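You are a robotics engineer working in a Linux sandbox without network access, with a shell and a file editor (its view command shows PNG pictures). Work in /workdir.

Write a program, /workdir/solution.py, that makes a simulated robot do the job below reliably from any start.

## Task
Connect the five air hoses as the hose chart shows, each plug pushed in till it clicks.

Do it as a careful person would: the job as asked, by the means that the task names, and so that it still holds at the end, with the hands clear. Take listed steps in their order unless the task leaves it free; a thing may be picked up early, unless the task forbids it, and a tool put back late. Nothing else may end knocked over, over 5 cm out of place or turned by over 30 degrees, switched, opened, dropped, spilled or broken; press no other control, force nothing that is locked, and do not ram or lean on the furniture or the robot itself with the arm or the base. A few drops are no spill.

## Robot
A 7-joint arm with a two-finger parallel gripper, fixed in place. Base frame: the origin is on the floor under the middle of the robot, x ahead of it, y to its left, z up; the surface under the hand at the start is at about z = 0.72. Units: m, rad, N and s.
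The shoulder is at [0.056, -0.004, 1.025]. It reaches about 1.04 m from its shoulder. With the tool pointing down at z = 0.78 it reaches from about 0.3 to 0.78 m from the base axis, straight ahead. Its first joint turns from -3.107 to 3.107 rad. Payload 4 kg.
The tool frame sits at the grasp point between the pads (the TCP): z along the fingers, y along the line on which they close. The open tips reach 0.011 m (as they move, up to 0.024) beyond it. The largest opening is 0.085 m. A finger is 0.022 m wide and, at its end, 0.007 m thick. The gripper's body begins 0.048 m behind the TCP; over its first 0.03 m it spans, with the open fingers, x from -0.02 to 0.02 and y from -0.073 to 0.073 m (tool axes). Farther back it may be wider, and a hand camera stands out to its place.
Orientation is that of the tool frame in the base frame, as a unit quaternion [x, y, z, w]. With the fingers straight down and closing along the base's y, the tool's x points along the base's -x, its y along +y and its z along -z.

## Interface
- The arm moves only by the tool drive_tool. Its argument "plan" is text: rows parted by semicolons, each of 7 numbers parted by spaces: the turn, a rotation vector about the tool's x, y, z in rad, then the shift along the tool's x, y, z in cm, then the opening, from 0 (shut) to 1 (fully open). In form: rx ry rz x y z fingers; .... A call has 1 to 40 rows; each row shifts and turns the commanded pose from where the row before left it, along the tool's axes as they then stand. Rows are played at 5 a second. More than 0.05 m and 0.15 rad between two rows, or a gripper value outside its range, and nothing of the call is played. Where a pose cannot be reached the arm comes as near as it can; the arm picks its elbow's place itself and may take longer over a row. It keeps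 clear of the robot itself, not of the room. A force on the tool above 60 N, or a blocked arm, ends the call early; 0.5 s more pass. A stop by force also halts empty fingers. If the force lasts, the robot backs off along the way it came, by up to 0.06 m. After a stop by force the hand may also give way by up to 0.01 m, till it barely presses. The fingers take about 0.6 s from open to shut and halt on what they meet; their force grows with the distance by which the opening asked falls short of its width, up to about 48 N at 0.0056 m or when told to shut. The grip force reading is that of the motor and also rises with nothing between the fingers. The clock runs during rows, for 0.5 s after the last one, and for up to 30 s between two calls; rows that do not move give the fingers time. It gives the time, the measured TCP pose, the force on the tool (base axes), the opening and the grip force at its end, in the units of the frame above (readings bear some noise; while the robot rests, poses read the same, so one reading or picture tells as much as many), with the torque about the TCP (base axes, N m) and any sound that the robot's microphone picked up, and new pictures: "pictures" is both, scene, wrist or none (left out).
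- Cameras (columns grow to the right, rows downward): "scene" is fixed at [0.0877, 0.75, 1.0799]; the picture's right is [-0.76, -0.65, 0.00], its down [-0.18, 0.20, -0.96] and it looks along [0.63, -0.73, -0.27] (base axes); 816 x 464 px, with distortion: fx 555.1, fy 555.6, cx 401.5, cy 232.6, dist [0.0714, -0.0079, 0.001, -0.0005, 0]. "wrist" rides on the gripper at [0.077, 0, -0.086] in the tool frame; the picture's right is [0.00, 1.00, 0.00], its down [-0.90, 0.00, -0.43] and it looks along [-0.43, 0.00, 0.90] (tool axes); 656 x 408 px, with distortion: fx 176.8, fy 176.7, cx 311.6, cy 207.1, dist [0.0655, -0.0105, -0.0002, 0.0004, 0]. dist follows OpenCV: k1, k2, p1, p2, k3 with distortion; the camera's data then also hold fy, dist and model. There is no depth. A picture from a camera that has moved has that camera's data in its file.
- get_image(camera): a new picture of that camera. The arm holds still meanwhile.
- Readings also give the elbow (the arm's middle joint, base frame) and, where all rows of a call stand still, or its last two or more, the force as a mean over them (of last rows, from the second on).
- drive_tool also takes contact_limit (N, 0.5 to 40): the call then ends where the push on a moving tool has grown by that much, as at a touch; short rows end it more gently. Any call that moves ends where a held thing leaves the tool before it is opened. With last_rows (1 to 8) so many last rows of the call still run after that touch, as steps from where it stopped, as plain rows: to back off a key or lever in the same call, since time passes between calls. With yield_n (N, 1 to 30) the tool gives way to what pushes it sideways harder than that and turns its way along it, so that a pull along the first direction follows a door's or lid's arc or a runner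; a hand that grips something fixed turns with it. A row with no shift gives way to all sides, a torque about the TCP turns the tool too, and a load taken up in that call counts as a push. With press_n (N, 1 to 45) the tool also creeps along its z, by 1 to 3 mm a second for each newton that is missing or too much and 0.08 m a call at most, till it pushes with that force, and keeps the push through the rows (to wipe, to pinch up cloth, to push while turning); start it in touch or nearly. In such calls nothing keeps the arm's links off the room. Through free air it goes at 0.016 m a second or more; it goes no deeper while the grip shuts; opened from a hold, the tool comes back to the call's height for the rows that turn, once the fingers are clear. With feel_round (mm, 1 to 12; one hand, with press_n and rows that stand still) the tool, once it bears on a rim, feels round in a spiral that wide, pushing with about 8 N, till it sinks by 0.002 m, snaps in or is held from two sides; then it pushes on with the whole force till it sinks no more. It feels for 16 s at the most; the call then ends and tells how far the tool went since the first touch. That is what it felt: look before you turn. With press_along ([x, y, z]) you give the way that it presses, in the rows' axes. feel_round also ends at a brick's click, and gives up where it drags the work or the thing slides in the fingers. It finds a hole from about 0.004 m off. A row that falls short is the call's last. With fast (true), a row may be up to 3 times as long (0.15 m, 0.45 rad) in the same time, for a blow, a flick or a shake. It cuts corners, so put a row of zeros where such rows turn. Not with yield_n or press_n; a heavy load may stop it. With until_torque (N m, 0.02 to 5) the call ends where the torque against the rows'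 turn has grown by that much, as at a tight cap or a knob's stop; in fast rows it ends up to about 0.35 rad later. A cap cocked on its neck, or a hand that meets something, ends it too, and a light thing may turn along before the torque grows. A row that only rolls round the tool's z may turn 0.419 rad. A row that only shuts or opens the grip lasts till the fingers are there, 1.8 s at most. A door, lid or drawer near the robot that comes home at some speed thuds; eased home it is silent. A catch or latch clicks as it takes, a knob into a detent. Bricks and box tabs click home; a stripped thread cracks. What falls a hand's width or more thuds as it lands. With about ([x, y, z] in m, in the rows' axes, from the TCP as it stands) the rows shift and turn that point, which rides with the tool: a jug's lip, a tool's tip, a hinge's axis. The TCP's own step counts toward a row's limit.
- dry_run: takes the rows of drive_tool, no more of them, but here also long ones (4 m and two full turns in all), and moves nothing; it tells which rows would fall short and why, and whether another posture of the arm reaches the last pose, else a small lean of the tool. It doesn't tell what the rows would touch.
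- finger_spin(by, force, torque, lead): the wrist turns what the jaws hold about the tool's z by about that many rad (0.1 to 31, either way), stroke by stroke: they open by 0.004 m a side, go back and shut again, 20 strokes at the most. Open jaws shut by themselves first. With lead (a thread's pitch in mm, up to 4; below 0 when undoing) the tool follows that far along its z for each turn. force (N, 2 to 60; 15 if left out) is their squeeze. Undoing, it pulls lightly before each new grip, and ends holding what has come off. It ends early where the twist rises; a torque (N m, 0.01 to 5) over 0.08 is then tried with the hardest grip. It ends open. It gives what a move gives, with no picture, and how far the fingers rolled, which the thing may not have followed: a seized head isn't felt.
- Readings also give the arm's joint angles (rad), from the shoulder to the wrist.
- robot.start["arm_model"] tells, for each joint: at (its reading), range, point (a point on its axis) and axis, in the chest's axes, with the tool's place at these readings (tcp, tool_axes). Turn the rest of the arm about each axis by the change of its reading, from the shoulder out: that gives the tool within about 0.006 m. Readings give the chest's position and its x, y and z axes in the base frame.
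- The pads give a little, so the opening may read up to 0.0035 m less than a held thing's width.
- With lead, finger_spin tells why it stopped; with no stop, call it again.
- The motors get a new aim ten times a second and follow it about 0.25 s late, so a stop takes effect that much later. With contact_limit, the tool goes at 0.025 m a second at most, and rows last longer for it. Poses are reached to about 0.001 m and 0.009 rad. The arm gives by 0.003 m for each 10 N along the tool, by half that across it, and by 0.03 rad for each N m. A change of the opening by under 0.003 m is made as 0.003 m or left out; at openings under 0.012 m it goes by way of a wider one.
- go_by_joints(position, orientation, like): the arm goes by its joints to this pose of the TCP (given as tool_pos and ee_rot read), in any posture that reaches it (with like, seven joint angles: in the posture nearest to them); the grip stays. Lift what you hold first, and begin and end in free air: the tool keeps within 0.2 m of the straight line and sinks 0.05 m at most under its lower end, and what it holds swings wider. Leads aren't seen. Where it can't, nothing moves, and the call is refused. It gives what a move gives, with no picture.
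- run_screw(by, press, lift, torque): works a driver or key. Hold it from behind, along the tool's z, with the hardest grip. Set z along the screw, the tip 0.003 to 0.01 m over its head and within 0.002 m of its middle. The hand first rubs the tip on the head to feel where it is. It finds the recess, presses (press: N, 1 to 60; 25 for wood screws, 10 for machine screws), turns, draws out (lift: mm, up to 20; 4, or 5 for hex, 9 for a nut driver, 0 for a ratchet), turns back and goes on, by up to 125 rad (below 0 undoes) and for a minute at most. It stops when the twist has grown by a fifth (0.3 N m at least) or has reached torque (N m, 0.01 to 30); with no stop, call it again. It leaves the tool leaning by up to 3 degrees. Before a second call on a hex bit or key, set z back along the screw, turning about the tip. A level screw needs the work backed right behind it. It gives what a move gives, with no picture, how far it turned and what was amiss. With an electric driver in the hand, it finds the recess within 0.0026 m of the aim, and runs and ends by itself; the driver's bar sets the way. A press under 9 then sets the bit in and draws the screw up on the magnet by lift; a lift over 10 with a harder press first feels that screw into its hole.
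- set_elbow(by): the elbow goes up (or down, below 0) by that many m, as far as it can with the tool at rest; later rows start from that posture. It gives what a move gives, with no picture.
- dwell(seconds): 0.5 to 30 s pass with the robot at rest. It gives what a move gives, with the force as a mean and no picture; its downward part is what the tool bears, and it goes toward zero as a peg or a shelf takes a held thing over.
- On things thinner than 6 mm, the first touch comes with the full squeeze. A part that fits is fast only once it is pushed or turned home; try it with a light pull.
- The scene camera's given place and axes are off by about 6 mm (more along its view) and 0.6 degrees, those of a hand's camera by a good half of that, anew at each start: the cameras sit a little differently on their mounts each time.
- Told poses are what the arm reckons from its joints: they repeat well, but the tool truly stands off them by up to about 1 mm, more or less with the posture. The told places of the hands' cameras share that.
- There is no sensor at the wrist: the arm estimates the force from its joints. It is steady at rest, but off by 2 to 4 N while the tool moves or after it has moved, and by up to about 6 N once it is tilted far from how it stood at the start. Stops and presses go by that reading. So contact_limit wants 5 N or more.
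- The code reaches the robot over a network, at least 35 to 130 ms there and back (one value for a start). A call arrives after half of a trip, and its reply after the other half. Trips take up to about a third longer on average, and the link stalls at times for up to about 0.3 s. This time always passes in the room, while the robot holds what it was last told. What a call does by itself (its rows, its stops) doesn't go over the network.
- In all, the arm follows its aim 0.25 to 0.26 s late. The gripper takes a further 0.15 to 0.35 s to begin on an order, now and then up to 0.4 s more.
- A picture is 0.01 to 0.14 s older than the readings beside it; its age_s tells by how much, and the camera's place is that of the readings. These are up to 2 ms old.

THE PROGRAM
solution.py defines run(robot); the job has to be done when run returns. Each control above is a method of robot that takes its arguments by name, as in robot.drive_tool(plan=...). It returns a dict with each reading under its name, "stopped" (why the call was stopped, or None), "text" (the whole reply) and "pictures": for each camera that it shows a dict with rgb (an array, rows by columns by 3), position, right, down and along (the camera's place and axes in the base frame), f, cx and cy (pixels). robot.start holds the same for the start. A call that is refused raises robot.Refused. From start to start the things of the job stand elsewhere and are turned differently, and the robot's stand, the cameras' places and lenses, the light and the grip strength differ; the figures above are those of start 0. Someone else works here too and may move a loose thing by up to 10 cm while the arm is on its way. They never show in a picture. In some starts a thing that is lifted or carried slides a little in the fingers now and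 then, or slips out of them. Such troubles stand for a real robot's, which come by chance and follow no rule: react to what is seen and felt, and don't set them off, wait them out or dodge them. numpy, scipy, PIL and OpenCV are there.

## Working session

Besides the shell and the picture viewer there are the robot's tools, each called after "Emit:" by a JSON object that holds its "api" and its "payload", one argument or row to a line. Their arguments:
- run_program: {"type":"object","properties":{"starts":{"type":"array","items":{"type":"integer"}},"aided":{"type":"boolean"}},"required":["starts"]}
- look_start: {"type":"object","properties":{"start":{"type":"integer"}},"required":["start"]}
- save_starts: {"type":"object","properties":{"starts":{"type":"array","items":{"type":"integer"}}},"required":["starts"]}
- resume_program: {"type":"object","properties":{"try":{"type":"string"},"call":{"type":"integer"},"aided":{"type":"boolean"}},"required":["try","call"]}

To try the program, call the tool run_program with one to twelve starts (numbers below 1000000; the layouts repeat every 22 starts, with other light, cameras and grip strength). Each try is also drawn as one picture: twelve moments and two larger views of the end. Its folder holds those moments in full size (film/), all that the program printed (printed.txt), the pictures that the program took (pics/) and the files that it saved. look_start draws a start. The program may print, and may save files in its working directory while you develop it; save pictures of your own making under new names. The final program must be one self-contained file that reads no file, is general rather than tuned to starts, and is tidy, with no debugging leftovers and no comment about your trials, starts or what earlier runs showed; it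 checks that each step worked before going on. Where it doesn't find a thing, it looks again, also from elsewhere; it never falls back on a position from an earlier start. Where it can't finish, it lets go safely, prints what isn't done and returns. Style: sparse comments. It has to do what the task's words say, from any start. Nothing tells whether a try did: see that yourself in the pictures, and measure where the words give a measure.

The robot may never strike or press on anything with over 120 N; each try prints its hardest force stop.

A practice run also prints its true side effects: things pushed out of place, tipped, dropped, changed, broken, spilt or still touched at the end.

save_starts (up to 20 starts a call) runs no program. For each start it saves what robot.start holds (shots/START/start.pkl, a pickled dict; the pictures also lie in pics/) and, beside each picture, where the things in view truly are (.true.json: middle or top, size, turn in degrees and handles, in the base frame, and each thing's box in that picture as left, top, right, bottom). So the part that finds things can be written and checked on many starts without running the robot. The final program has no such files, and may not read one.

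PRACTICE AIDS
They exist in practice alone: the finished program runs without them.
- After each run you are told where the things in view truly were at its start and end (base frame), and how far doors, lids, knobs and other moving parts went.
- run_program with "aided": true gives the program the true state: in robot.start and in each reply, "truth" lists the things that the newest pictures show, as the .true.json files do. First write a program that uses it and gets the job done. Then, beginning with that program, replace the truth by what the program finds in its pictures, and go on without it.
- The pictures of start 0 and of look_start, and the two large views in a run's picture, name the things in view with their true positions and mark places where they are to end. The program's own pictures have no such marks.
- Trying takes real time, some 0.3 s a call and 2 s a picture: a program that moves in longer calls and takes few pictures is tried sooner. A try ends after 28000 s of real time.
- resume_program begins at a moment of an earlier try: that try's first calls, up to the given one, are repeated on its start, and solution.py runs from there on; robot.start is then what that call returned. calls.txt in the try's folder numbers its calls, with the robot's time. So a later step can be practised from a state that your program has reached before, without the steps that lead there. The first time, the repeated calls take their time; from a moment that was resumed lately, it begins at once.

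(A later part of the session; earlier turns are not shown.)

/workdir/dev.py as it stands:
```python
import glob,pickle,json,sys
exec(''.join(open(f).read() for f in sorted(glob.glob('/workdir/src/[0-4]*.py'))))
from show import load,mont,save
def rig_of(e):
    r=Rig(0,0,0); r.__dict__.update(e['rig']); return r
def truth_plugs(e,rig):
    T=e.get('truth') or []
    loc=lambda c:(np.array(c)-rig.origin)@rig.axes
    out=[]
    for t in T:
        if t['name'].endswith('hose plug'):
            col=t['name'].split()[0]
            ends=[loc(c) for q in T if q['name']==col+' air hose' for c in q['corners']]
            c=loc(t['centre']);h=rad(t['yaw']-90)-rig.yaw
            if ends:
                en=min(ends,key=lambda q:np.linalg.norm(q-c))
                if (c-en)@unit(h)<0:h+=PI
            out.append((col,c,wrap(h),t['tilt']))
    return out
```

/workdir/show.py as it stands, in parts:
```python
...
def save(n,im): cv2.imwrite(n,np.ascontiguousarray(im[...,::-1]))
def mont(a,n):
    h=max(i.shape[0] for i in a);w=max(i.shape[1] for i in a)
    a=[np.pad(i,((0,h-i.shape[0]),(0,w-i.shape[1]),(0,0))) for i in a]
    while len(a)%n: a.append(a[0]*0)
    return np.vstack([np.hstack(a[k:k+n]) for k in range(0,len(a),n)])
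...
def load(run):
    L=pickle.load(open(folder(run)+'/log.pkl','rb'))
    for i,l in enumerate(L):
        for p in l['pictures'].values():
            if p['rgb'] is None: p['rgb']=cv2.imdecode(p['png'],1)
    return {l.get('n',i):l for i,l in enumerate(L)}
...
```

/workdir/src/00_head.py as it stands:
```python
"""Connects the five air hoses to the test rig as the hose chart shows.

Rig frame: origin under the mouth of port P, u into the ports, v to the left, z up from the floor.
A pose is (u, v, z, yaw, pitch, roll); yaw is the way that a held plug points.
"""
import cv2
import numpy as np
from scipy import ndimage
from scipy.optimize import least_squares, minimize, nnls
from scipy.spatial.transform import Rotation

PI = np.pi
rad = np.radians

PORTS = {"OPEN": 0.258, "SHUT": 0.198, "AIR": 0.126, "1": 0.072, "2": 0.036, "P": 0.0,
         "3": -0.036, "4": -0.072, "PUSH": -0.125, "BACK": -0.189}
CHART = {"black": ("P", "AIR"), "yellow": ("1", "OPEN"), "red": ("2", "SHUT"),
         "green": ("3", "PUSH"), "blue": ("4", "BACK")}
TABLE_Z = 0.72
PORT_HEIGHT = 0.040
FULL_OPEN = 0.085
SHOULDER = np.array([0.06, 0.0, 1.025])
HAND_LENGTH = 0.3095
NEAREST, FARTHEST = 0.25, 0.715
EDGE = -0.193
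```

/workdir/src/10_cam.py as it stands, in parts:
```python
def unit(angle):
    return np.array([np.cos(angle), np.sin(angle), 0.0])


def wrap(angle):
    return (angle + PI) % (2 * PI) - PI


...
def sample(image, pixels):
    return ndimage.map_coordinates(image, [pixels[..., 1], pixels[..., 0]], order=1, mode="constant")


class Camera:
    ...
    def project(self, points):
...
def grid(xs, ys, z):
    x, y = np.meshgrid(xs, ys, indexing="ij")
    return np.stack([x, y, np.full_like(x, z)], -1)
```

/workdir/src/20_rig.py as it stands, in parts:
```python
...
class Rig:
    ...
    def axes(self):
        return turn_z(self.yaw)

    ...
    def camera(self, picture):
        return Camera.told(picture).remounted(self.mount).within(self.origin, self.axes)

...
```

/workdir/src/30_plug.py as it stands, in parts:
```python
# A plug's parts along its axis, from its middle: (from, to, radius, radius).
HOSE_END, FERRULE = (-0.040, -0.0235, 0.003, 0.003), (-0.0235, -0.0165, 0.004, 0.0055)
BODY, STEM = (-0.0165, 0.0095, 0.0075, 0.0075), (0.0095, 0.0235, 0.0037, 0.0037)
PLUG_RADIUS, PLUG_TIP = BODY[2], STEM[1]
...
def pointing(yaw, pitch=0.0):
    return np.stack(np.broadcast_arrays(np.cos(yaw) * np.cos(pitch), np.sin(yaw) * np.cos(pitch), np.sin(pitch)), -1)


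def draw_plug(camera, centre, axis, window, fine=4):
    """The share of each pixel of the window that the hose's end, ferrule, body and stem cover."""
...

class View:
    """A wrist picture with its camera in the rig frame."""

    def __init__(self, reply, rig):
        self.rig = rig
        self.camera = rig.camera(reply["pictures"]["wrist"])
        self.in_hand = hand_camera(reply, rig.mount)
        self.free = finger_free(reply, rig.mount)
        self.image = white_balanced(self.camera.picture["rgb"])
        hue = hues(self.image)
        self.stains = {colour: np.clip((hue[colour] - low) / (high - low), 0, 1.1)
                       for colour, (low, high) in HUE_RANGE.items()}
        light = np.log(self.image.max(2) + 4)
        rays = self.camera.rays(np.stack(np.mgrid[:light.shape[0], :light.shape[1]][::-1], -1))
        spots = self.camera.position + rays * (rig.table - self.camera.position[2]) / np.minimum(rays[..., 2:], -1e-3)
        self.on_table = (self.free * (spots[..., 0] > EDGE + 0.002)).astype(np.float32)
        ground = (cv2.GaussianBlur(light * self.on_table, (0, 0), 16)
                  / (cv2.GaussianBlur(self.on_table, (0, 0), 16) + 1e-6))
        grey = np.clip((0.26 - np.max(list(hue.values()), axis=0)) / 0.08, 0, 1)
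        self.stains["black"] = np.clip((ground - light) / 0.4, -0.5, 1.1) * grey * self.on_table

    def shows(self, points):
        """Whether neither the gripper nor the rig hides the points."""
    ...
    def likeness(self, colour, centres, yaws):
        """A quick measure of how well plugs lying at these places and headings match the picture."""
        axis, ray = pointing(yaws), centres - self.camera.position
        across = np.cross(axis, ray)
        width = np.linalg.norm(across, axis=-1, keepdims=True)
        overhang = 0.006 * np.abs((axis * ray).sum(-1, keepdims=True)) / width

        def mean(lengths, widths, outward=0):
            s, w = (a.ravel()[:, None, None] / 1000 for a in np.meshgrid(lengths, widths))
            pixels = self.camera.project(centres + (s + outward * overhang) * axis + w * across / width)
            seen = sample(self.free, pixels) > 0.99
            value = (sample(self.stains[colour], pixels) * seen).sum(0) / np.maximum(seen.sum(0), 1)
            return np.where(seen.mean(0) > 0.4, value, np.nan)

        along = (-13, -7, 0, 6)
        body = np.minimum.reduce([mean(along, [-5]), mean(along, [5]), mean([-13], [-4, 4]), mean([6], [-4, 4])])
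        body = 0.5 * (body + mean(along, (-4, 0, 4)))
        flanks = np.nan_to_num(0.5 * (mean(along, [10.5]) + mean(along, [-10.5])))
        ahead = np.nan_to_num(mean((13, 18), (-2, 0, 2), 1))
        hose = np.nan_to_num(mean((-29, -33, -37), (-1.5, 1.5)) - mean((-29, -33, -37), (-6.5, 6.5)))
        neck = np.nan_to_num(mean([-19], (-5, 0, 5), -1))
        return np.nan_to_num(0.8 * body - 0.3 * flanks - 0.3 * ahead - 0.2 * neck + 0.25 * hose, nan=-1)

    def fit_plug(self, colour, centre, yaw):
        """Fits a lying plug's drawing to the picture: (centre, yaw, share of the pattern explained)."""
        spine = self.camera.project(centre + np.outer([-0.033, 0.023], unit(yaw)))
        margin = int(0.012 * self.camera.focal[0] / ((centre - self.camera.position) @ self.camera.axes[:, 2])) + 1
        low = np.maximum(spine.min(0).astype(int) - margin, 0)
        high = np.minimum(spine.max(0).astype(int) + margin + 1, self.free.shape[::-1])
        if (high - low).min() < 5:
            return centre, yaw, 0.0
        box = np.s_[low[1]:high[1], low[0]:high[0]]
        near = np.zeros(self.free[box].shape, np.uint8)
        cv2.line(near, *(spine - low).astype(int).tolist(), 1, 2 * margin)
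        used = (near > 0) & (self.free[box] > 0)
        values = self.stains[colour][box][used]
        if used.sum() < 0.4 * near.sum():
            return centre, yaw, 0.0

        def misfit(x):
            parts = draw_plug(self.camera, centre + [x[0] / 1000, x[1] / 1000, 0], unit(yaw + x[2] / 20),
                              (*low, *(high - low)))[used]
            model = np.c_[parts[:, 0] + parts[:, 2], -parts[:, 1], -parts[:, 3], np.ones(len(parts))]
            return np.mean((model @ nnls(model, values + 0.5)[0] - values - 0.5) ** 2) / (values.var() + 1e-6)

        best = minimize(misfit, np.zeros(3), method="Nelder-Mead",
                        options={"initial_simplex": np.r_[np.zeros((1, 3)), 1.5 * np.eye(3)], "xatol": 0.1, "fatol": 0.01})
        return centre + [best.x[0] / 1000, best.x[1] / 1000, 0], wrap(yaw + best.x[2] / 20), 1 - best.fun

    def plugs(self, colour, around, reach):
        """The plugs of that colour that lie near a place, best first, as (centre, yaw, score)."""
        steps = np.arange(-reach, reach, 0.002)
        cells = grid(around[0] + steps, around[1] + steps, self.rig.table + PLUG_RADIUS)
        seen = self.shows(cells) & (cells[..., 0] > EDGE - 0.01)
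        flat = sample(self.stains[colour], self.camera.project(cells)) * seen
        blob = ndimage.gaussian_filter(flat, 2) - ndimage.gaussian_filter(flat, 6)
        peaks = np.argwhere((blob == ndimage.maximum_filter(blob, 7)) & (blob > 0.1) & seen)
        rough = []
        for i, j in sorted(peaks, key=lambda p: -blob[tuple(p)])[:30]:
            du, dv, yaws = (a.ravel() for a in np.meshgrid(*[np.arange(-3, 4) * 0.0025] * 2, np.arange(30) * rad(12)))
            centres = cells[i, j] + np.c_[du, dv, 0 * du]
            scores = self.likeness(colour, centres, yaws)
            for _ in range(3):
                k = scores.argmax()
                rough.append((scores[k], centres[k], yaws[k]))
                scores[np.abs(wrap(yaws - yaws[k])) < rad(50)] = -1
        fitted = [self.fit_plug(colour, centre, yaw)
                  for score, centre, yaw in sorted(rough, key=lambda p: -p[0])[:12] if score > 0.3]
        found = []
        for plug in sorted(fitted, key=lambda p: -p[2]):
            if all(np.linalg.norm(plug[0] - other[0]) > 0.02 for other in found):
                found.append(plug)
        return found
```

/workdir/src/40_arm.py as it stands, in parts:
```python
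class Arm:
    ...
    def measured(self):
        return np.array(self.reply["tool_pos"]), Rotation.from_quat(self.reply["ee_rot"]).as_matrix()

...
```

```bash
cd /workdir; python3 - <<'EOF'
s=open('src/30_plug.py').read()
s=s.replace("(-0.0235, -0.0165, 0.004, 0.0055)","(-0.0235, -0.0145, 0.0032, 0.0044)").replace("(-0.0165, 0.0095, 0.0075, 0.0075), (0.0095, 0.0235, 0.0037, 0.0037)","(-0.0145, 0.0095, 0.0074, 0.0074), (0.0095, 0.0235, 0.0028, 0.0028)")
s=s.replace("np.clip((ground - light) / 0.4, -0.5, 1.1)","np.clip((ground - light) / 0.4, -1.2, 1.1)")
s=s.replace("along = (-13, -7, 0, 6)","along = (-11, -5, 1, 6)").replace("mean([-13], [-4, 4])","mean([-11], [-4, 4])").replace("neck = np.nan_to_num(mean([-19], (-5, 0, 5), -1))","neck = np.nan_to_num(mean([-18], (-2, 0, 2), -1))").replace("mean((13, 18), (-2, 0, 2), 1)","mean((13, 18), (-1.5, 0, 1.5), 1)").replace("0.3 * ahead - 0.2 * neck","0.25 * ahead - 0.25 * neck")
a=s.index('    def fit_plug');b=s.index('    def plugs')
s=s[:a]+'''    def matcher(self, colour, camera, centre, axis):
        """A function that tells, for plugs near this one, what share of the picture's pattern they leave open."""
        spine = camera.project(centre + np.outer([-0.028, 0.018], axis))
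        margin = int(0.011 * camera.focal[0] / max((centre - camera.position) @ camera.axes[:, 2], 0.05)) + 1
        low = np.maximum(spine.min(0).astype(int) - margin, 0)
        high = np.minimum(spine.max(0).astype(int) + margin + 1, self.free.shape[::-1])
        if (high - low).min() < 5 or (spine < 0).any():
            return None
        box = np.s_[low[1]:high[1], low[0]:high[0]]
        near = np.zeros(self.free[box].shape, np.uint8)
        cv2.line(near, *(spine - low).astype(int).tolist(), 1, 2 * margin)
        used = (near > 0) & (self.free[box] > 0)
        if used.sum() < 0.4 * near.sum():
            return None
        values = self.stains[colour][box][used] + 2

        def misfit(centre, axis):
            hose, ferrule, body, stem = np.moveaxis(draw_plug(camera, centre, axis, (*low, *(high - low))), 2, 0)
            terms = [body + hose]
            if colour == "black":
                terms += [-ferrule - stem, -ferrule, body - cv2.GaussianBlur(body, (0, 0), 0.2 * margin) * body]
            model = np.stack([term[used] for term in terms] + [np.ones(len(values))], 1)
            return np.mean((model @ nnls(model, values)[0] - values) ** 2) / (values.var() + 0.005)

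        return misfit

    def fit_plug(self, colour, centre, yaw):
        """Fits a lying plug's drawing to the picture: (centre, yaw, share of the pattern explained)."""
        for _ in range(3):
            misfit = self.matcher(colour, self.camera, centre, unit(yaw))
            if misfit is None:
                return centre, yaw, 0.0
            x, rest = descend(lambda x: misfit(centre + [x[0] / 1000, x[1] / 1000, 0], unit(yaw + x[2] / 20)), 3)
            centre, yaw = centre + [x[0] / 1000, x[1] / 1000, 0], wrap(yaw + x[2] / 20)
            if np.linalg.norm(x) < 2.5:
                return centre, yaw, 1 - rest
        return centre, yaw, 0.0

'''+s[b:]
s=s.replace('''class View:''','''def descend(cost, count):
    simplex = np.r_[np.zeros((1, count)), 1.5 * np.eye(count)]
    best = minimize(cost, np.zeros(count), method="Nelder-Mead",
                    options={"initial_simplex": simplex, "xatol": 0.1, "fatol": 0.01})
    return best.x, best.fun


class View:''')
open('src/30_plug.py','w').write(s)
EOF
python3 t1.py | tail -45
```

```text
black 58 true lowest
[[  0.23   0.6   -1.03  -6.28  23.01   0.19   1.    20.    -0.14]
 [  0.32   0.85   0.28  -4.97 -22.85   0.19   1.    17.    -0.14]
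 [  0.39   0.45   2.75 -10.52 -41.66   0.27   1.    16.    -0.14]
 [  0.41   1.16  -0.76   0.46  -1.2    0.18  17.    19.    -0.04]
 [  0.42   0.44   0.87  -6.1  -28.79   0.4    1.    15.    -0.14]
 [  0.43   0.82   0.85  -2.68  -3.13   0.35  17.    15.    -0.04]
 [  0.46   0.46   4.15   0.77   1.62   0.23  11.    19.    -0.11]]
 false highest
[[ 0.58  1.04  0.1   0.21  0.    0.37  8.   15.    0.1 ]
 [ 0.57  0.54  0.09  0.27  0.    0.35  1.   15.    0.09]
 [ 0.57  1.02  0.1   0.21  0.    0.37 10.   15.    0.1 ]
 [ 0.57  0.74  0.09  0.28  0.    0.35 11.   15.    0.09]
 [ 0.55  0.59 -0.08  0.34  0.    0.24  1.   16.   -0.08]
 [ 0.55  0.59  0.09  0.27  0.    0.35 10.   15.    0.09]
 [ 0.54  0.85  0.1   0.21  0.    0.37 20.   15.    0.1 ]]
 close err [ 0.27 -0.29  0.7 ] [1.2  1.76 6.56] lk -1.0 1.041874981423219
red 60 true lowest
[[  0.     0.58   1.67   1.55 -42.9    0.19  10.    17.     0.01]
 [  0.89   0.8    4.57   1.45   3.44   0.26   5.    17.    -0.1 ]]
 false highest
[[ 0.42  0.19 -0.1   0.22  0.    0.4   1.   15.   -0.1 ]
 [ 0.38  0.43  0.17  0.21  0.    0.39  3.   15.    0.17]]
 close err [ 0.4   0.13 -1.15] [1.07 0.66 9.02] lk -1.0 0.833722757101059
yellow 60 true lowest
[[  0.     0.87  -0.43   0.97   4.1    0.21  10.    17.    -0.02]
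 [  0.57  -1.    -2.81   4.18 -89.36   0.26   8.    17.    -0.11]]
 false highest
[[ 0.41  0.35  0.03  0.34  0.    0.34 17.   15.    0.03]
 [ 0.33  0.19  0.08  0.38  0.    0.34 21.   15.    0.08]]
 close err [0.21 0.07 2.16] [0.95 0.77 5.56] lk -1.0 0.5187265740500556
green 45 true lowest
[[ 0.    0.88 -1.65 -1.65  1.01  0.19 17.   23.   -0.01]
 [ 0.64  0.66  0.74  1.1  48.62  0.25 11.   23.   -0.14]]
 false highest
[[ 0.33  0.17  0.1  -0.33  0.    0.34  3.   20.    0.1 ]
 [ 0.31  0.42  0.11 -0.37  0.    0.35 21.   20.    0.11]]
 close err [-0.05 -0.18  0.13] [1.06 0.87 0.52] lk 0.661866172877225 0.48319216072559357
blue 43 true lowest
[[ 0.93  1.13  0.73 -1.25  0.27  0.2  11.   22.   -0.05]
 [ 0.94  1.08  0.37  0.17  0.17  0.18 13.   22.   -0.02]]
 false highest
[[ 0.62  0.62  0.07 -0.2   0.    0.21  3.   22.    0.07]
 [ 0.59 -1.   -0.07 -0.31  0.    0.21  1.   23.   -0.07]]
 close err [0.4  0.1  0.15] [0.99 0.88 0.32] lk 0.7251620916028817 0.680254077911377
```

```bash
cd /workdir; cat > t3.py <<'EOF'
from dev import *
out=[]
for s in (0,1,3,5,6,8,10,11,13,17,20,21):
    L=load(f'9.{s}');rig=rig_of(L[15]);rig.table=0.7203
    q=min([q for q in truth_plugs(L[15],rig) if q[0]=='black'],key=lambda q:q[1][0])
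    ns=[n for n in range(17,21)]
    n=min(ns,key=lambda n:np.linalg.norm(((np.array(L[n]['tool_pos'])-rig.origin)@rig.axes-q[1])[:2])+abs(L[n]['tool_pos'][2]-0.81))
    col=[];txt=''
    for m in (16,n):
        V=View(L[m],rig)
        P=V.plugs('black',q[1],0.1)
        txt+=' | '+' '.join('%s%.2f'%('*' if np.linalg.norm(p[0]-q[1])<0.003 else '~' if np.linalg.norm(p[0]-q[1])<0.012 else '',p[2]) for p in P[:3])
        p=V.camera.project(q[1]).astype(int);box=np.s_[p[1]-35:p[1]+25,p[0]-18:p[0]+18]
        g=lambda a:np.repeat(np.clip(a*110+128,0,255)[...,None],3,2)
        col+=[np.clip(V.image[box]*1.8,0,255),g(V.stains['black'][box])]
    print(s,n,txt)
    out.append(np.vstack(col).astype(np.uint8))
save('v/a.png',cv2.resize(mont(out,12),None,fx=3.5,fy=3.5,interpolation=cv2.INTER_CUBIC))
EOF
python3 t3.py
```

```text
0 17  | *0.79 0.32 0.25 | *0.71 0.36 0.20
1 17  | 0.57 0.37 0.35 | 0.49 0.29 0.29
3 17  | *0.76 0.23 0.21 | *0.74 0.33 0.26
5 17  | *0.76 0.39 0.26 | *0.72 0.39 0.30
6 17  | *0.72 0.36 0.26 | *0.70 0.34 0.21
8 17  | *0.73 0.39 0.25 | *0.54 0.30 0.24
10 17  | *0.83 0.35 0.30 | *0.80 0.37 0.19
11 17  | *0.76 0.37 0.35 | *0.72 0.43 0.40
13 17  | *0.65 0.31 0.30 | *0.59 0.42 0.26
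17 17  | *0.52 0.41 0.40 | *0.70 0.38 0.37
20 17  | *0.69 0.38 0.31 | ~0.38 0.35 0.32
21 17  | *0.71 0.23 0.00 | *0.81 0.30 0.30
```

View /workdir/v/a.png

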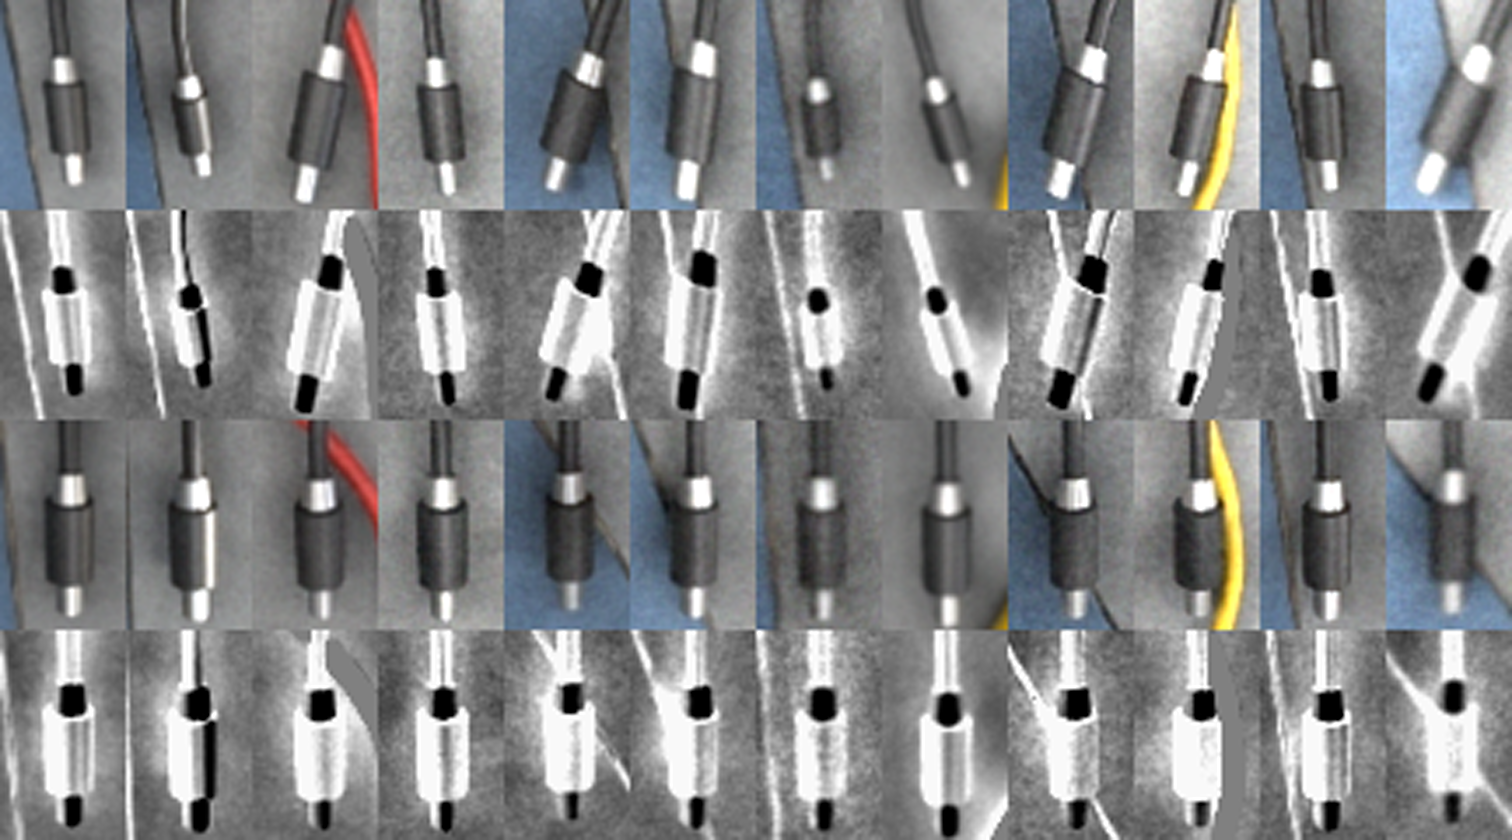

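```bash
cd /workdir; python3 - <<'EOF'
s=open('src/30_plug.py').read()
s=s.replace('''            return np.mean((model @ nnls(model, values)[0] - values) ** 2) / (values.var() + 0.005)''','''            matt = values + body[used] * np.maximum(2.2 - values, 0) * (colour == "black")
            return np.mean((model @ nnls(model, matt)[0] - matt) ** 2) / (matt.var() + 0.005)''')
s=s.replace("value = (sample(self.stains[colour], pixels) * seen).sum(0) / np.maximum(seen.sum(0), 1)","value = np.maximum(sample(self.stains[colour], pixels), -2 if outward else 0)\n            value = (value * seen).sum(0) / np.maximum(seen.sum(0), 1)")
s=s.replace("flat = sample(self.stains[colour], self.camera.project(cells)) * seen","flat = np.abs(sample(self.stains[colour], self.camera.project(cells))) * seen")
open('src/30_plug.py','w').write(s)
EOF
python3 t3.py
```

```text
0 17  | *0.79 0.35 0.34 | *0.72 0.36 0.32
1 17  | 0.60 0.43 0.42 | 0.39 ~0.38 0.34
3 17  | *0.76 0.29 0.27 | *0.73 0.37 0.23
5 17  | *0.76 0.30 0.00 | *0.73 0.48 0.30
6 17  | *0.72 0.43 0.40 | *0.70 0.38 0.25
8 17  | *0.74 0.57 0.46 | *0.54 0.41 0.34
10 17  | *0.84 0.40 0.29 | *0.80 0.41 0.30
11 17  | *0.76 0.41 0.37 | *0.73 0.48 0.45
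13 17  | *0.71 0.38 0.38 | *0.59 0.47 0.36
17 17  | *0.53 0.43 0.41 | *0.72 0.48 0.44
20 17  | *0.70 0.43 0.41 | *0.58 0.40 0.35
21 17  | *0.72 0.24 0.00 | *0.81 0.44 0.43
```

```bash
cd /workdir; cat > t4.py <<'EOF'
from dev import *
L=load('9.1');rig=rig_of(L[15]);rig.table=0.7203
q=min([q for q in truth_plugs(L[15],rig) if q[0]=='black'],key=lambda q:q[1][0]);print(q)
for n in (15,16,17):
    V=View(L[n],rig);c=np.r_[q[1][:2],0.7278]
    print(V.fit_plug('black',c,PI),V.likeness('black',c[None],np.array([PI])),[(p[0].round(3),round(p[1],2),round(p[2],2),V.likeness('black',p[0][None],np.array([p[1]])).round(2)) for p in V.plugs('black',c,0.1)[:2]])
EOF
python3 t4.py
```

```text
('black', array([-0.14064974,  0.42693182,  0.727     ]), np.float64(-3.124956248750371), 90)
(array([-0.14101125,  0.42443347,  0.7278    ]), np.float64(-3.1184250313961095), np.float64(0.6218525534918895)) [0.49352777] [(array([-0.079,  0.339,  0.728]), np.float64(1.51), np.float64(0.6), array([0.54])), (array([-0.058,  0.445,  0.728]), np.float64(-0.23), np.float64(0.55), array([0.5]))]
(array([-0.14058388,  0.42497797,  0.7278    ]), np.float64(-3.0954311594873634), np.float64(0.5912915896941404)) [0.51167605] [(array([-0.078,  0.338,  0.728]), np.float64(1.47), np.float64(0.6), array([0.59])), (array([-0.059,  0.451,  0.728]), np.float64(0.11), np.float64(0.43), array([0.48]))]
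(array([-0.14107459,  0.42463203,  0.7278    ]), np.float64(-3.0988143935589285), np.float64(0.5094565867422354)) [0.49932889] [(array([-0.086,  0.332,  0.728]), np.float64(2.29), np.float64(0.39), array([0.46])), (array([-0.14 ,  0.431,  0.728]), np.float64(2.82), np.float64(0.38), array([0.78]))]
```

```bash
cd /workdir; python3 - <<'EOF'
s=open('src/30_plug.py').read()
a=s.index('        steps = np.arange(-reach');
s=s[:a]+'''        steps = np.arange(-reach, reach, 0.0025)
        cells = grid(around[0] + steps, around[1] + steps, self.rig.table + PLUG_RADIUS)
        seen = self.shows(cells) & (cells[..., 0] > EDGE - 0.01)
        flat = np.abs(sample(self.stains[colour], self.camera.project(cells))) * seen
        blob = (ndimage.gaussian_filter(flat, 2) - 0.7 * ndimage.gaussian_filter(flat, 6)) * seen
        centres = cells.reshape(-1, 3)[np.argsort(-blob, axis=None)[:min((blob > 0.2).sum(), 1500)]]
        if not len(centres):
            return []
        yaws = np.arange(30) * rad(12)
        scores = np.array([self.likeness(colour, centres, np.full(len(centres), yaw)) for yaw in yaws])
        fitted = []
        while scores.max() > 0.3 and len(fitted) < 10:
            i, j = np.unravel_index(scores.argmax(), scores.shape)
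            fitted.append(self.fit_plug(colour, centres[j], yaws[i]))
            alike = np.abs(wrap(yaws - yaws[i])) < rad(30), np.linalg.norm(centres - centres[j], axis=1) < 0.012
            scores[np.outer(*alike)] = 0
        found = []
        for plug in sorted(fitted, key=lambda p: -p[2]):
            if all(np.linalg.norm(plug[0] - other[0]) > 0.02 for other in found):
                found.append(plug)
        return found
'''
s=s.replace("0.25 * ahead - 0.25 * neck","0.6 * np.maximum(ahead, neck)")
s=s.replace("terms += [-ferrule - stem, -ferrule, body","terms += [-ferrule - 0.7 * stem, body")
open('src/30_plug.py','w').write(s)
EOF
python3 t3.py; python3 t1.py | tail -42
```

```text
0 17  | *0.77 0.32 0.29 | *0.70 0.32 0.24
1 17  | *0.57 0.45 0.39 | *0.49 0.28
3 17  | *0.74 0.27 0.00 | *0.74 0.30 0.00
5 17  | *0.75 0.00 0.00 | *0.73 0.30 0.00
6 17  | *0.72 0.42 0.23 | *0.70 0.37 0.26
8 17  | *0.73 0.44 0.00 | *0.54 0.00 0.00
10 17  | *0.82 0.41 0.35 | *0.79 0.39 0.25
11 17  | *0.77 0.34 0.00 | *0.72 0.48 0.27
13 17  | *0.69 0.34 0.32 | *0.60 0.35 0.24
17 17  | *0.53 0.27 0.23 | *0.73 0.27 0.24
20 17  | *0.68 0.36 0.36 | *0.57 0.31 0.00
21 17  | *0.71 0.37 0.00 | *0.80 0.43 0.43
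 [  0.46   1.14  -0.91   0.55  -1.35   0.18  17.    19.    -0.04]
 [  0.47   0.4    4.18  -3.03 -35.43   0.29  10.    19.    -0.14]
 [  0.47   0.42   0.23   0.65  -0.68   0.21   8.    18.    -0.01]
 [  0.49   0.84   0.36   1.99   1.8    0.19   1.    17.    -0.14]
 [  0.5    0.45  -5.13   5.72 -53.21   0.24  21.    19.    -0.01]]
 false highest
[[ 0.63 -1.    0.19  0.23  0.    0.39  8.   15.    0.19]
 [ 0.63  0.29  0.13  0.08  0.    0.27 13.   18.    0.13]
 [ 0.58  0.24  0.09  0.27  0.    0.35 10.   15.    0.09]
 [ 0.57  0.65  0.13  0.17  0.    0.4   3.   15.    0.13]
 [ 0.57  0.42  0.09  0.28  0.    0.35 21.   15.    0.09]
 [ 0.56  0.58  0.09  0.27  0.    0.35  0.   15.    0.09]
 [ 0.56  0.58  0.09  0.28  0.    0.35 11.   15.    0.09]]
 close err [0.29 0.29 0.8 ] [1.16 0.88 0.98] lk -0.06254134140908715 0.7951530198256174
red 60 true lowest
[[  0.     0.59   2.43  -0.45 -42.9    0.19  10.    17.     0.  ]
 [  0.89   0.5    4.38   1.34   3.12   0.26   5.    17.    -0.1 ]]
 false highest
[[ 0.36 -0.11  0.    0.37  0.    0.18  3.   18.    0.  ]
 [ 0.36 -1.   -0.1   0.28  0.    0.21 21.   18.   -0.1 ]]
 close err [ 0.43  0.04 -1.19] [1.12 0.6  9.02] lk -1.0 0.6663706567552355
yellow 60 true lowest
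[[  0.57  -1.    -2.8    4.16 -89.28   0.26   8.    17.    -0.11]
 [  0.65   0.84   4.53   0.38  -4.89   0.21  10.    17.    -0.01]]
 false highest
[[ 0.24  0.29  0.08  0.34  0.    0.17  3.   18.    0.08]
 [ 0.23 -0.13 -0.05  0.33  0.    0.17 17.   18.   -0.05]]
 close err [0.22 0.09 2.2 ] [0.95 0.77 5.56] lk -1.0 0.5069852617051867
green 45 true lowest
[[ 0.    0.88  0.18 -0.83  1.01  0.19 17.   23.   -0.01]
 [ 0.93 -1.    4.77  1.8  -0.57  0.26 11.   23.   -0.15]]
 false highest
[[ 0.27 -0.03 -0.09 -0.36  0.    0.17 21.   22.   -0.09]
 [ 0.19  0.11 -0.03 -0.32  0.    0.17  6.   22.   -0.03]]
 close err [ 0.04 -0.14  0.12] [0.95 0.83 0.52] lk -1.0 0.47734155915677545
blue 43 true lowest
[[ 0.93  1.13  0.74 -1.22  0.27  0.2  11.   22.   -0.05]
 [ 0.94  1.11  0.04 -0.88  0.61  0.18  5.   22.   -0.03]]
 false highest
[[ 0.59 -1.   -0.07 -0.31  0.    0.21  1.   23.   -0.07]
 [ 0.28  0.38 -0.02 -0.29  0.    0.2   3.   22.   -0.02]]
 close err [0.41 0.1  0.12] [0.98 0.89 0.33] lk 0.5106061975161235 0.7623221529854669
```

```bash
cd /workdir; cat > t5.py <<'EOF'
from dev import *
L=load('9.20');rig=rig_of(L[15]);rig.table=0.7203
B=[(0.022,0.087,-0.208,-0.105,0.0,0.075),(0.022,0.087,0.178,0.278,0.0,0.075),(0.02,0.022,0.19,0.265,0.075,0.1),(0.05,0.06,-0.222,-0.208,0.035,0.045)]
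out=[]
for n,box in ((15,(60,200,320,520)),(16,(0,140,370,570)),(20,(60,200,130,330)),(21,(0,140,60,260)),(22,(200,340,210,410)),(6,(0,280,256,656))):
    V=View(L[n],rig);k=2.6 if n!=6 else 1.3
    im=cv2.resize((255*(V.camera.picture['rgb']/255)**.65).astype(np.uint8),None,fx=k,fy=k,interpolation=cv2.INTER_CUBIC)
    for b in B:
        C=np.array([[b[i],b[2+j],0.72+b[4+l]] for i in (0,1) for j in (0,1) for l in (0,1)])
        for i in range(8):
            for d in (1,2,4):
                if not i&d:
                    p=V.camera.project(np.linspace(C[i],C[i+d],12))
                    if p.min()>-90: cv2.polylines(im,[((p+.5)*k).astype(np.int32)],False,(0,255,0),1)
    m=cv2.resize(V.free,im.shape[1::-1],interpolation=cv2.INTER_NEAREST);im[cv2.Canny((m*255).astype(np.uint8),50,100)>0]=(255,0,255)
    out.append(im[int(box[0]*k):int(box[1]*k),int(box[2]*k):int(box[3]*k)])
save('v/a.png',mont(out,3))
EOF
python3 t5.py
```

```text
(no output)
```

View /workdir/v/a.png

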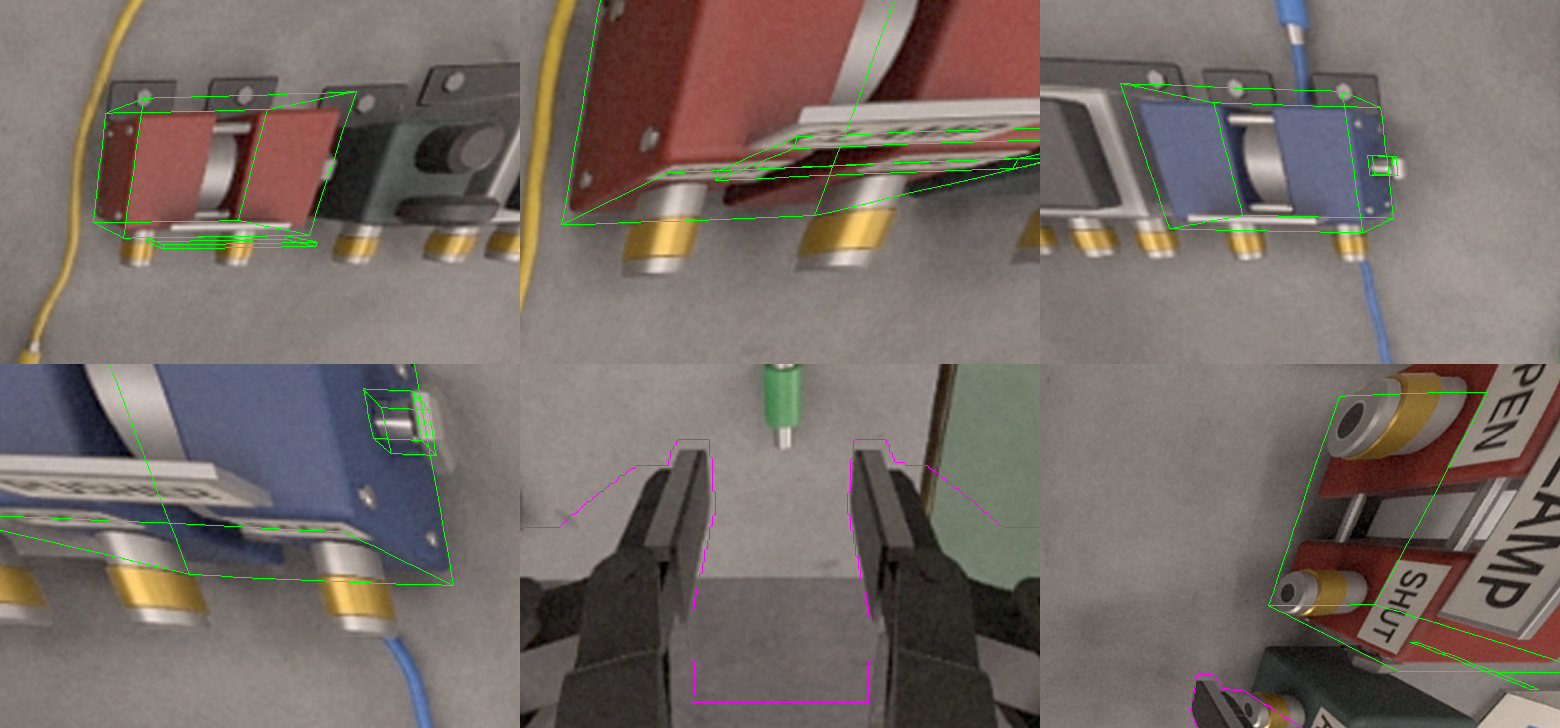

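```bash
cd /workdir; cat >> src/30_plug.py <<'EOF'

    def held_plug(self, colour, depth):
        """Where the plug sits in the fingers: (how far ahead of the TCP, how far beyond it, pitch, score)."""
        def placed(x):
            ahead, beyond, pitch = start + x[:3] * [0.001, 0.001, rad(3)]
            return np.array([-ahead, x[3] / 2000, beyond]), np.array([-np.cos(pitch), 0, -np.sin(pitch)])

        def cost(x):
            return misfit(*placed(x)) + DEPTH_TRUST * (placed(x)[0][2] - depth) ** 2 / 1e-6 + 0.002 * x[3] ** 2

        start = np.array([GRIP_BEHIND, depth, 0.0])
        misfit = self.matcher(colour, self.in_hand, *placed(np.zeros(4)))
        start[0] += min(np.arange(-14, 15, 2), key=lambda x: cost(np.array([x, 0, 0, 0]))) / 1000
        for _ in range(2):
            misfit = self.matcher(colour, self.in_hand, *placed(np.zeros(4)))
            x, rest = descend(cost, 4)
            start += x[:3] * [0.001, 0.001, rad(3)]
        return (*start, 1 - rest)
EOF
cat >> src/00_head.py <<'EOF'
GRIP_BEHIND = 0.006
DEPTH_TRUST = 0.003
EOF
cat > t6.py <<'EOF'
from dev import *
import dev
def check(run,ns=None):
  L=load(run);out=[]
  for n,e in L.items():
    if ns and n not in ns: continue
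    if not e['pictures'] or not 0.013<e['gripper_width']<0.0156 or 'truth' not in e: continue
    rig=rig_of(e);p=(np.array(e['tool_pos'])-rig.origin)@rig.axes;A=rig.axes.T@Rotation.from_quat(e['ee_rot']).as_matrix()
    T=truth_plugs(e,rig)
    if not T: continue
    q=min(T,key=lambda q:np.linalg.norm(q[1]-p))
    if np.linalg.norm(q[1]-p)>0.035: continue
    c=(q[1]-p)@A;V=View(e,rig)
    h=V.held_plug(q[0],0.0178)
    tp=-np.degrees(np.arcsin(A[2,0]))
    print(run,n,q[0],'u %.3f true %.1f %.1f tilt %.0f | fit %.1f %.1f %.1f  %.2f'%(p[0],-c[0]*1e3,c[2]*1e3,q[3]-90-tp,h[0]*1e3,h[1]*1e3,np.degrees(h[2]),h[3]))
if __name__=='__main__':
  for r in sys.argv[1:]: check(r)
EOF
python3 t6.py 8
```

```text
8 16 yellow u -0.069 true 4.7 18.6 tilt -0 | fit 4.8 17.9 1.8  0.95
8 17 yellow u -0.069 true 4.9 18.4 tilt -0 | fit 5.0 17.9 3.1  0.97
8 19 yellow u -0.040 true 4.4 17.8 tilt 0 | fit 5.2 17.7 3.6  0.93
8 29 yellow u -0.015 true 3.5 18.3 tilt -0 | fit 6.0 17.8 8.0  0.65
8 55 yellow u -0.138 true -4.1 18.0 tilt 0 | fit -4.0 18.0 2.7  0.98
8 57 yellow u -0.041 true -3.5 18.3 tilt 0 | fit -4.2 17.4 3.9  0.90
8 68 yellow u -0.011 true -4.3 18.3 tilt 1 | fit -3.8 17.0 7.3  0.83
8 76 black u -0.094 true 5.9 18.4 tilt 0 | fit 5.7 17.9 2.4  0.65
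8 77 black u -0.095 true 5.1 17.2 tilt 4 | fit -4.4 17.8 1.4  0.46
8 79 black u -0.041 true 4.9 17.1 tilt 3 | fit 6.3 18.2 5.3  0.70
8 89 black u -0.016 true 5.4 16.8 tilt 3 | fit 6.7 17.0 8.9  0.81
8 115 black u -0.157 true -1.6 15.4 tilt -14 | fit 1.9 18.2 -11.1  0.60
8 117 black u -0.041 true -0.5 15.3 tilt -14 | fit 1.7 17.9 -12.0  0.71
8 128 black u -0.023 true -0.7 15.4 tilt -14 | fit 2.0 18.2 -11.5  0.75
8 136 red u -0.100 true 5.5 19.2 tilt 0 | fit 5.8 18.0 3.0  0.97
8 137 red u -0.100 true 5.5 18.2 tilt 1 | fit 6.5 17.8 6.3  0.97
8 139 red u -0.041 true 5.8 17.6 tilt 3 | fit 6.8 17.7 9.1  0.92
8 150 red u -0.021 true 5.0 17.7 tilt 3 | fit 7.3 17.9 11.1  0.96
8 176 red u -0.149 true 1.3 21.1 tilt -5 | fit 0.6 18.2 -3.4  0.98
8 178 red u -0.040 true 1.6 20.3 tilt -5 | fit 0.5 18.2 -3.9  0.94
8 189 red u -0.025 true 1.0 19.9 tilt 5 | fit 0.3 17.7 7.2  0.95
```

```bash
cd /workdir; python3 - <<'EOF'
s=open('src/30_plug.py').read()
s=s.replace("(-0.040, -0.0235, 0.003, 0.003), (-0.0235, -0.0145, 0.0032, 0.0044)","(-0.040, -0.0241, 0.003, 0.003), (-0.0241, -0.0148, 0.0032, 0.0044)").replace("(-0.0145, 0.0095, 0.0074, 0.0074), (0.0095, 0.0235","(-0.0148, 0.0099, 0.0074, 0.0074), (0.0099, 0.0235")
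a=s.index('    def held_plug')
s=s[:a]+'''    def held_plug(self, colour, depth, resting=False):
        """Where the plug sits in the fingers: (how far ahead of the TCP, how far beyond it, pitch, score).

        depth is how far beyond the TCP it is expected; a resting plug that is tilted stands higher.
        """
        def placed(x):
            ahead, beyond, pitch = start + x[:3] * [0.001, 0.001, rad(3)]
            return np.array([-ahead, x[3] / 2000, beyond]), np.array([-np.cos(pitch), 0, -np.sin(pitch)])

        def cost(x):
            centre, axis = placed(x)
            off = centre[2] - depth + resting * 0.009 * abs(axis[2])
            return misfit(centre, axis) + 0.003 * (off / 0.001) ** 2 + 0.002 * x[3] ** 2

        start = np.array([GRIP_BEHIND, depth, 0.0])
        misfit = self.matcher(colour, self.in_hand, *placed(np.zeros(4)))
        start[0] += min(np.arange(-14, 15, 2), key=lambda x: cost(np.array([x, 0, 0, 0]))) / 1000
        for _ in range(2):
            misfit = self.matcher(colour, self.in_hand, *placed(np.zeros(4)))
            x, rest = descend(cost, 4)
            start += x[:3] * [0.001, 0.001, rad(3)]
        return (*start, 1 - rest)

    def flat(self, colour, points):
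        """The stain of that colour at points on the table; 0 where they are hidden."""
        return np.clip(sample(self.stains[colour], self.camera.project(points)), 0, 1) * self.shows(points)

    def clutter(self, points, besides=None):
        """How much there is of any other hose at points on the table."""
        return np.max([np.clip(self.flat(colour, points) * 2 - 1, 0, 1) * (0.4 if colour == "black" else 1)
                       for colour in CHART if colour != besides], axis=0)

    def trace(self, colour, start, yaw, length):
        """Follows a hose on the table from a place and heading on: points 4 mm apart."""
        paths = np.array([[[start[0], start[1], self.rig.table + 0.004]]])
        yaws, scores = np.array([yaw]), np.zeros(1)
        turns = rad(np.array([-16, -8, -3, 0, 3, 8, 16]))
        for _ in range(int(length / 0.008)):
            yaws = (yaws[:, None] + turns).ravel()
            paths = np.repeat(paths, len(turns), 0)
            new = paths[:, -1:] + pointing(yaws)[:, None] * np.array([[0.004], [0.008]])
            aside = pointing(yaws + PI / 2)[:, None] * 0.007
            ridge = self.flat(colour, new) - 0.5 * np.minimum(self.flat(colour, new + aside), self.flat(colour, new - aside))
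            gain = np.where(self.shows(new), np.maximum(ridge, 0.4 * self.clutter(new, colour)), 0.3).sum(1)
            scores = (scores[:, None] - 6 * turns ** 2).ravel() + gain
            paths = np.concatenate([paths, new], 1)
            order = np.argsort(-scores)
            places = np.round(np.c_[paths[order, -1, :2] / 0.002, yaws[order] / 0.15])
            kept = order[np.sort(np.unique(places, axis=0, return_index=True)[1])[:80]]
            paths, yaws, scores = paths[kept], yaws[kept], scores[kept]
        return paths[0]

    def covered(self, colour, path):
        """At how many points of its path a hose lies under another."""
        others = np.max([self.flat(other, path) for other in CHART if other != colour], axis=0)
        return int(((others > 0.5) & (self.flat(colour, path) < 0.35)).sum())
'''
open('src/30_plug.py','w').write(s)
s=open('src/00_head.py').read().replace("DEPTH_TRUST = 0.003\n","")
open('src/00_head.py','w').write(s)
EOF
cat > t7.py <<'EOF'
from dev import *
out=[]
for s in (1,3,5,6,8,10,11,13,17,21,20,0):
  L=load(f'9.{s}');rig=rig_of(L[15]);rig.table=0.7203
  for n in (15,20 if s!=1 else 21):
    V=View(L[n],rig);W=View(L[n+1],rig);im=np.clip(V.image*1.6,0,255).astype(np.uint8);t=''
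    for col in (('black','red','yellow') if n==15 else ('green','blue')):
        P=[p for p in W.plugs(col,(-0.06,W.camera.position[1]),0.17) if p[0][0]<0.06][:1]
        for c,y,sc in P:
            path=V.trace(col,c-0.028*unit(y),y+PI,0.25)
            for p in V.camera.project(path[::2]): cv2.circle(im,tuple(np.round(p).astype(int)),0,(255,255,255),-1)
            t+=' %s %d'%(col[:3],V.covered(col,path))
    print(s,t,end=' | ')
    if n==15 or s in (1,3,6,17,20,0): out.append(im[:250,235:385] if s!=20 or n==15 else im[:250,195:345])
save('v/a.png',cv2.resize(mont(out,9),None,fx=1.35,fy=1.35,interpolation=cv2.INTER_CUBIC))
EOF
python3 t7.py; python3 t6.py 8 | cut -d' ' -f2,3,7- | head -16
```

```text
1  bla 3 red 1 yel 0 | 1  gre 5 blu 0 | 3  bla 0 red 1 yel 2 | 3  gre 2 blu 0 | 5  bla 0 red 0 yel 3 | 5  gre 0 blu 0 | 6  bla 0 red 2 yel 0 | 6  gre 1 blu 1 | 8  bla 0 red 0 yel 7 | 8  gre 0 blu 0 | 10  bla 0 red 0 yel 2 | 10  gre 0 blu 0 | 11  bla 3 red 0 yel 0 | 11  gre 0 blu 0 | 13  bla 0 red 1 yel 0 | 13  gre 0 blu 0 | 17  bla 6 red 0 yel 3 | 17  gre 0 blu 3 | 21  bla 3 red 0 yel 0 | 21  gre 0 blu 0 | 20  bla 0 red 0 yel 0 | 20  gre 0 blu 0 | 0  bla 0 red 0 yel 0 | 0  gre 2 blu 0 | 16 yellow 4.7 18.6 tilt -0 | fit 4.6 18.0 -0.5  0.95
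17 yellow 4.9 18.4 tilt -0 | fit 5.0 18.2 0.8  0.96
19 yellow 4.4 17.8 tilt 0 | fit 5.0 17.8 0.9  0.93
29 yellow 3.5 18.3 tilt -0 | fit 6.1 18.1 5.1  0.65
55 yellow -4.1 18.0 tilt 0 | fit -4.0 18.3 -0.4  0.97
57 yellow -3.5 18.3 tilt 0 | fit -3.9 18.0 1.5  0.91
68 yellow -4.3 18.3 tilt 1 | fit -3.7 17.6 3.7  0.83
76 black 5.9 18.4 tilt 0 | fit 5.8 18.1 0.4  0.64
77 black 5.1 17.2 tilt 4 | fit -5.1 18.2 -4.1  0.46
79 black 4.9 17.1 tilt 3 | fit 6.2 18.1 3.0  0.69
89 black 5.4 16.8 tilt 3 | fit 6.5 17.1 5.3  0.82
115 black -1.6 15.4 tilt -14 | fit 2.5 18.9 -11.5  0.58
117 black -0.5 15.3 tilt -14 | fit 1.8 18.1 -13.2  0.72
128 black -0.7 15.4 tilt -14 | fit 8.2 17.3 11.1  0.69
136 red 5.5 19.2 tilt 0 | fit 5.7 18.1 0.3  0.96
137 red 5.5 18.2 tilt 1 | fit 6.6 18.1 3.6  0.97
```

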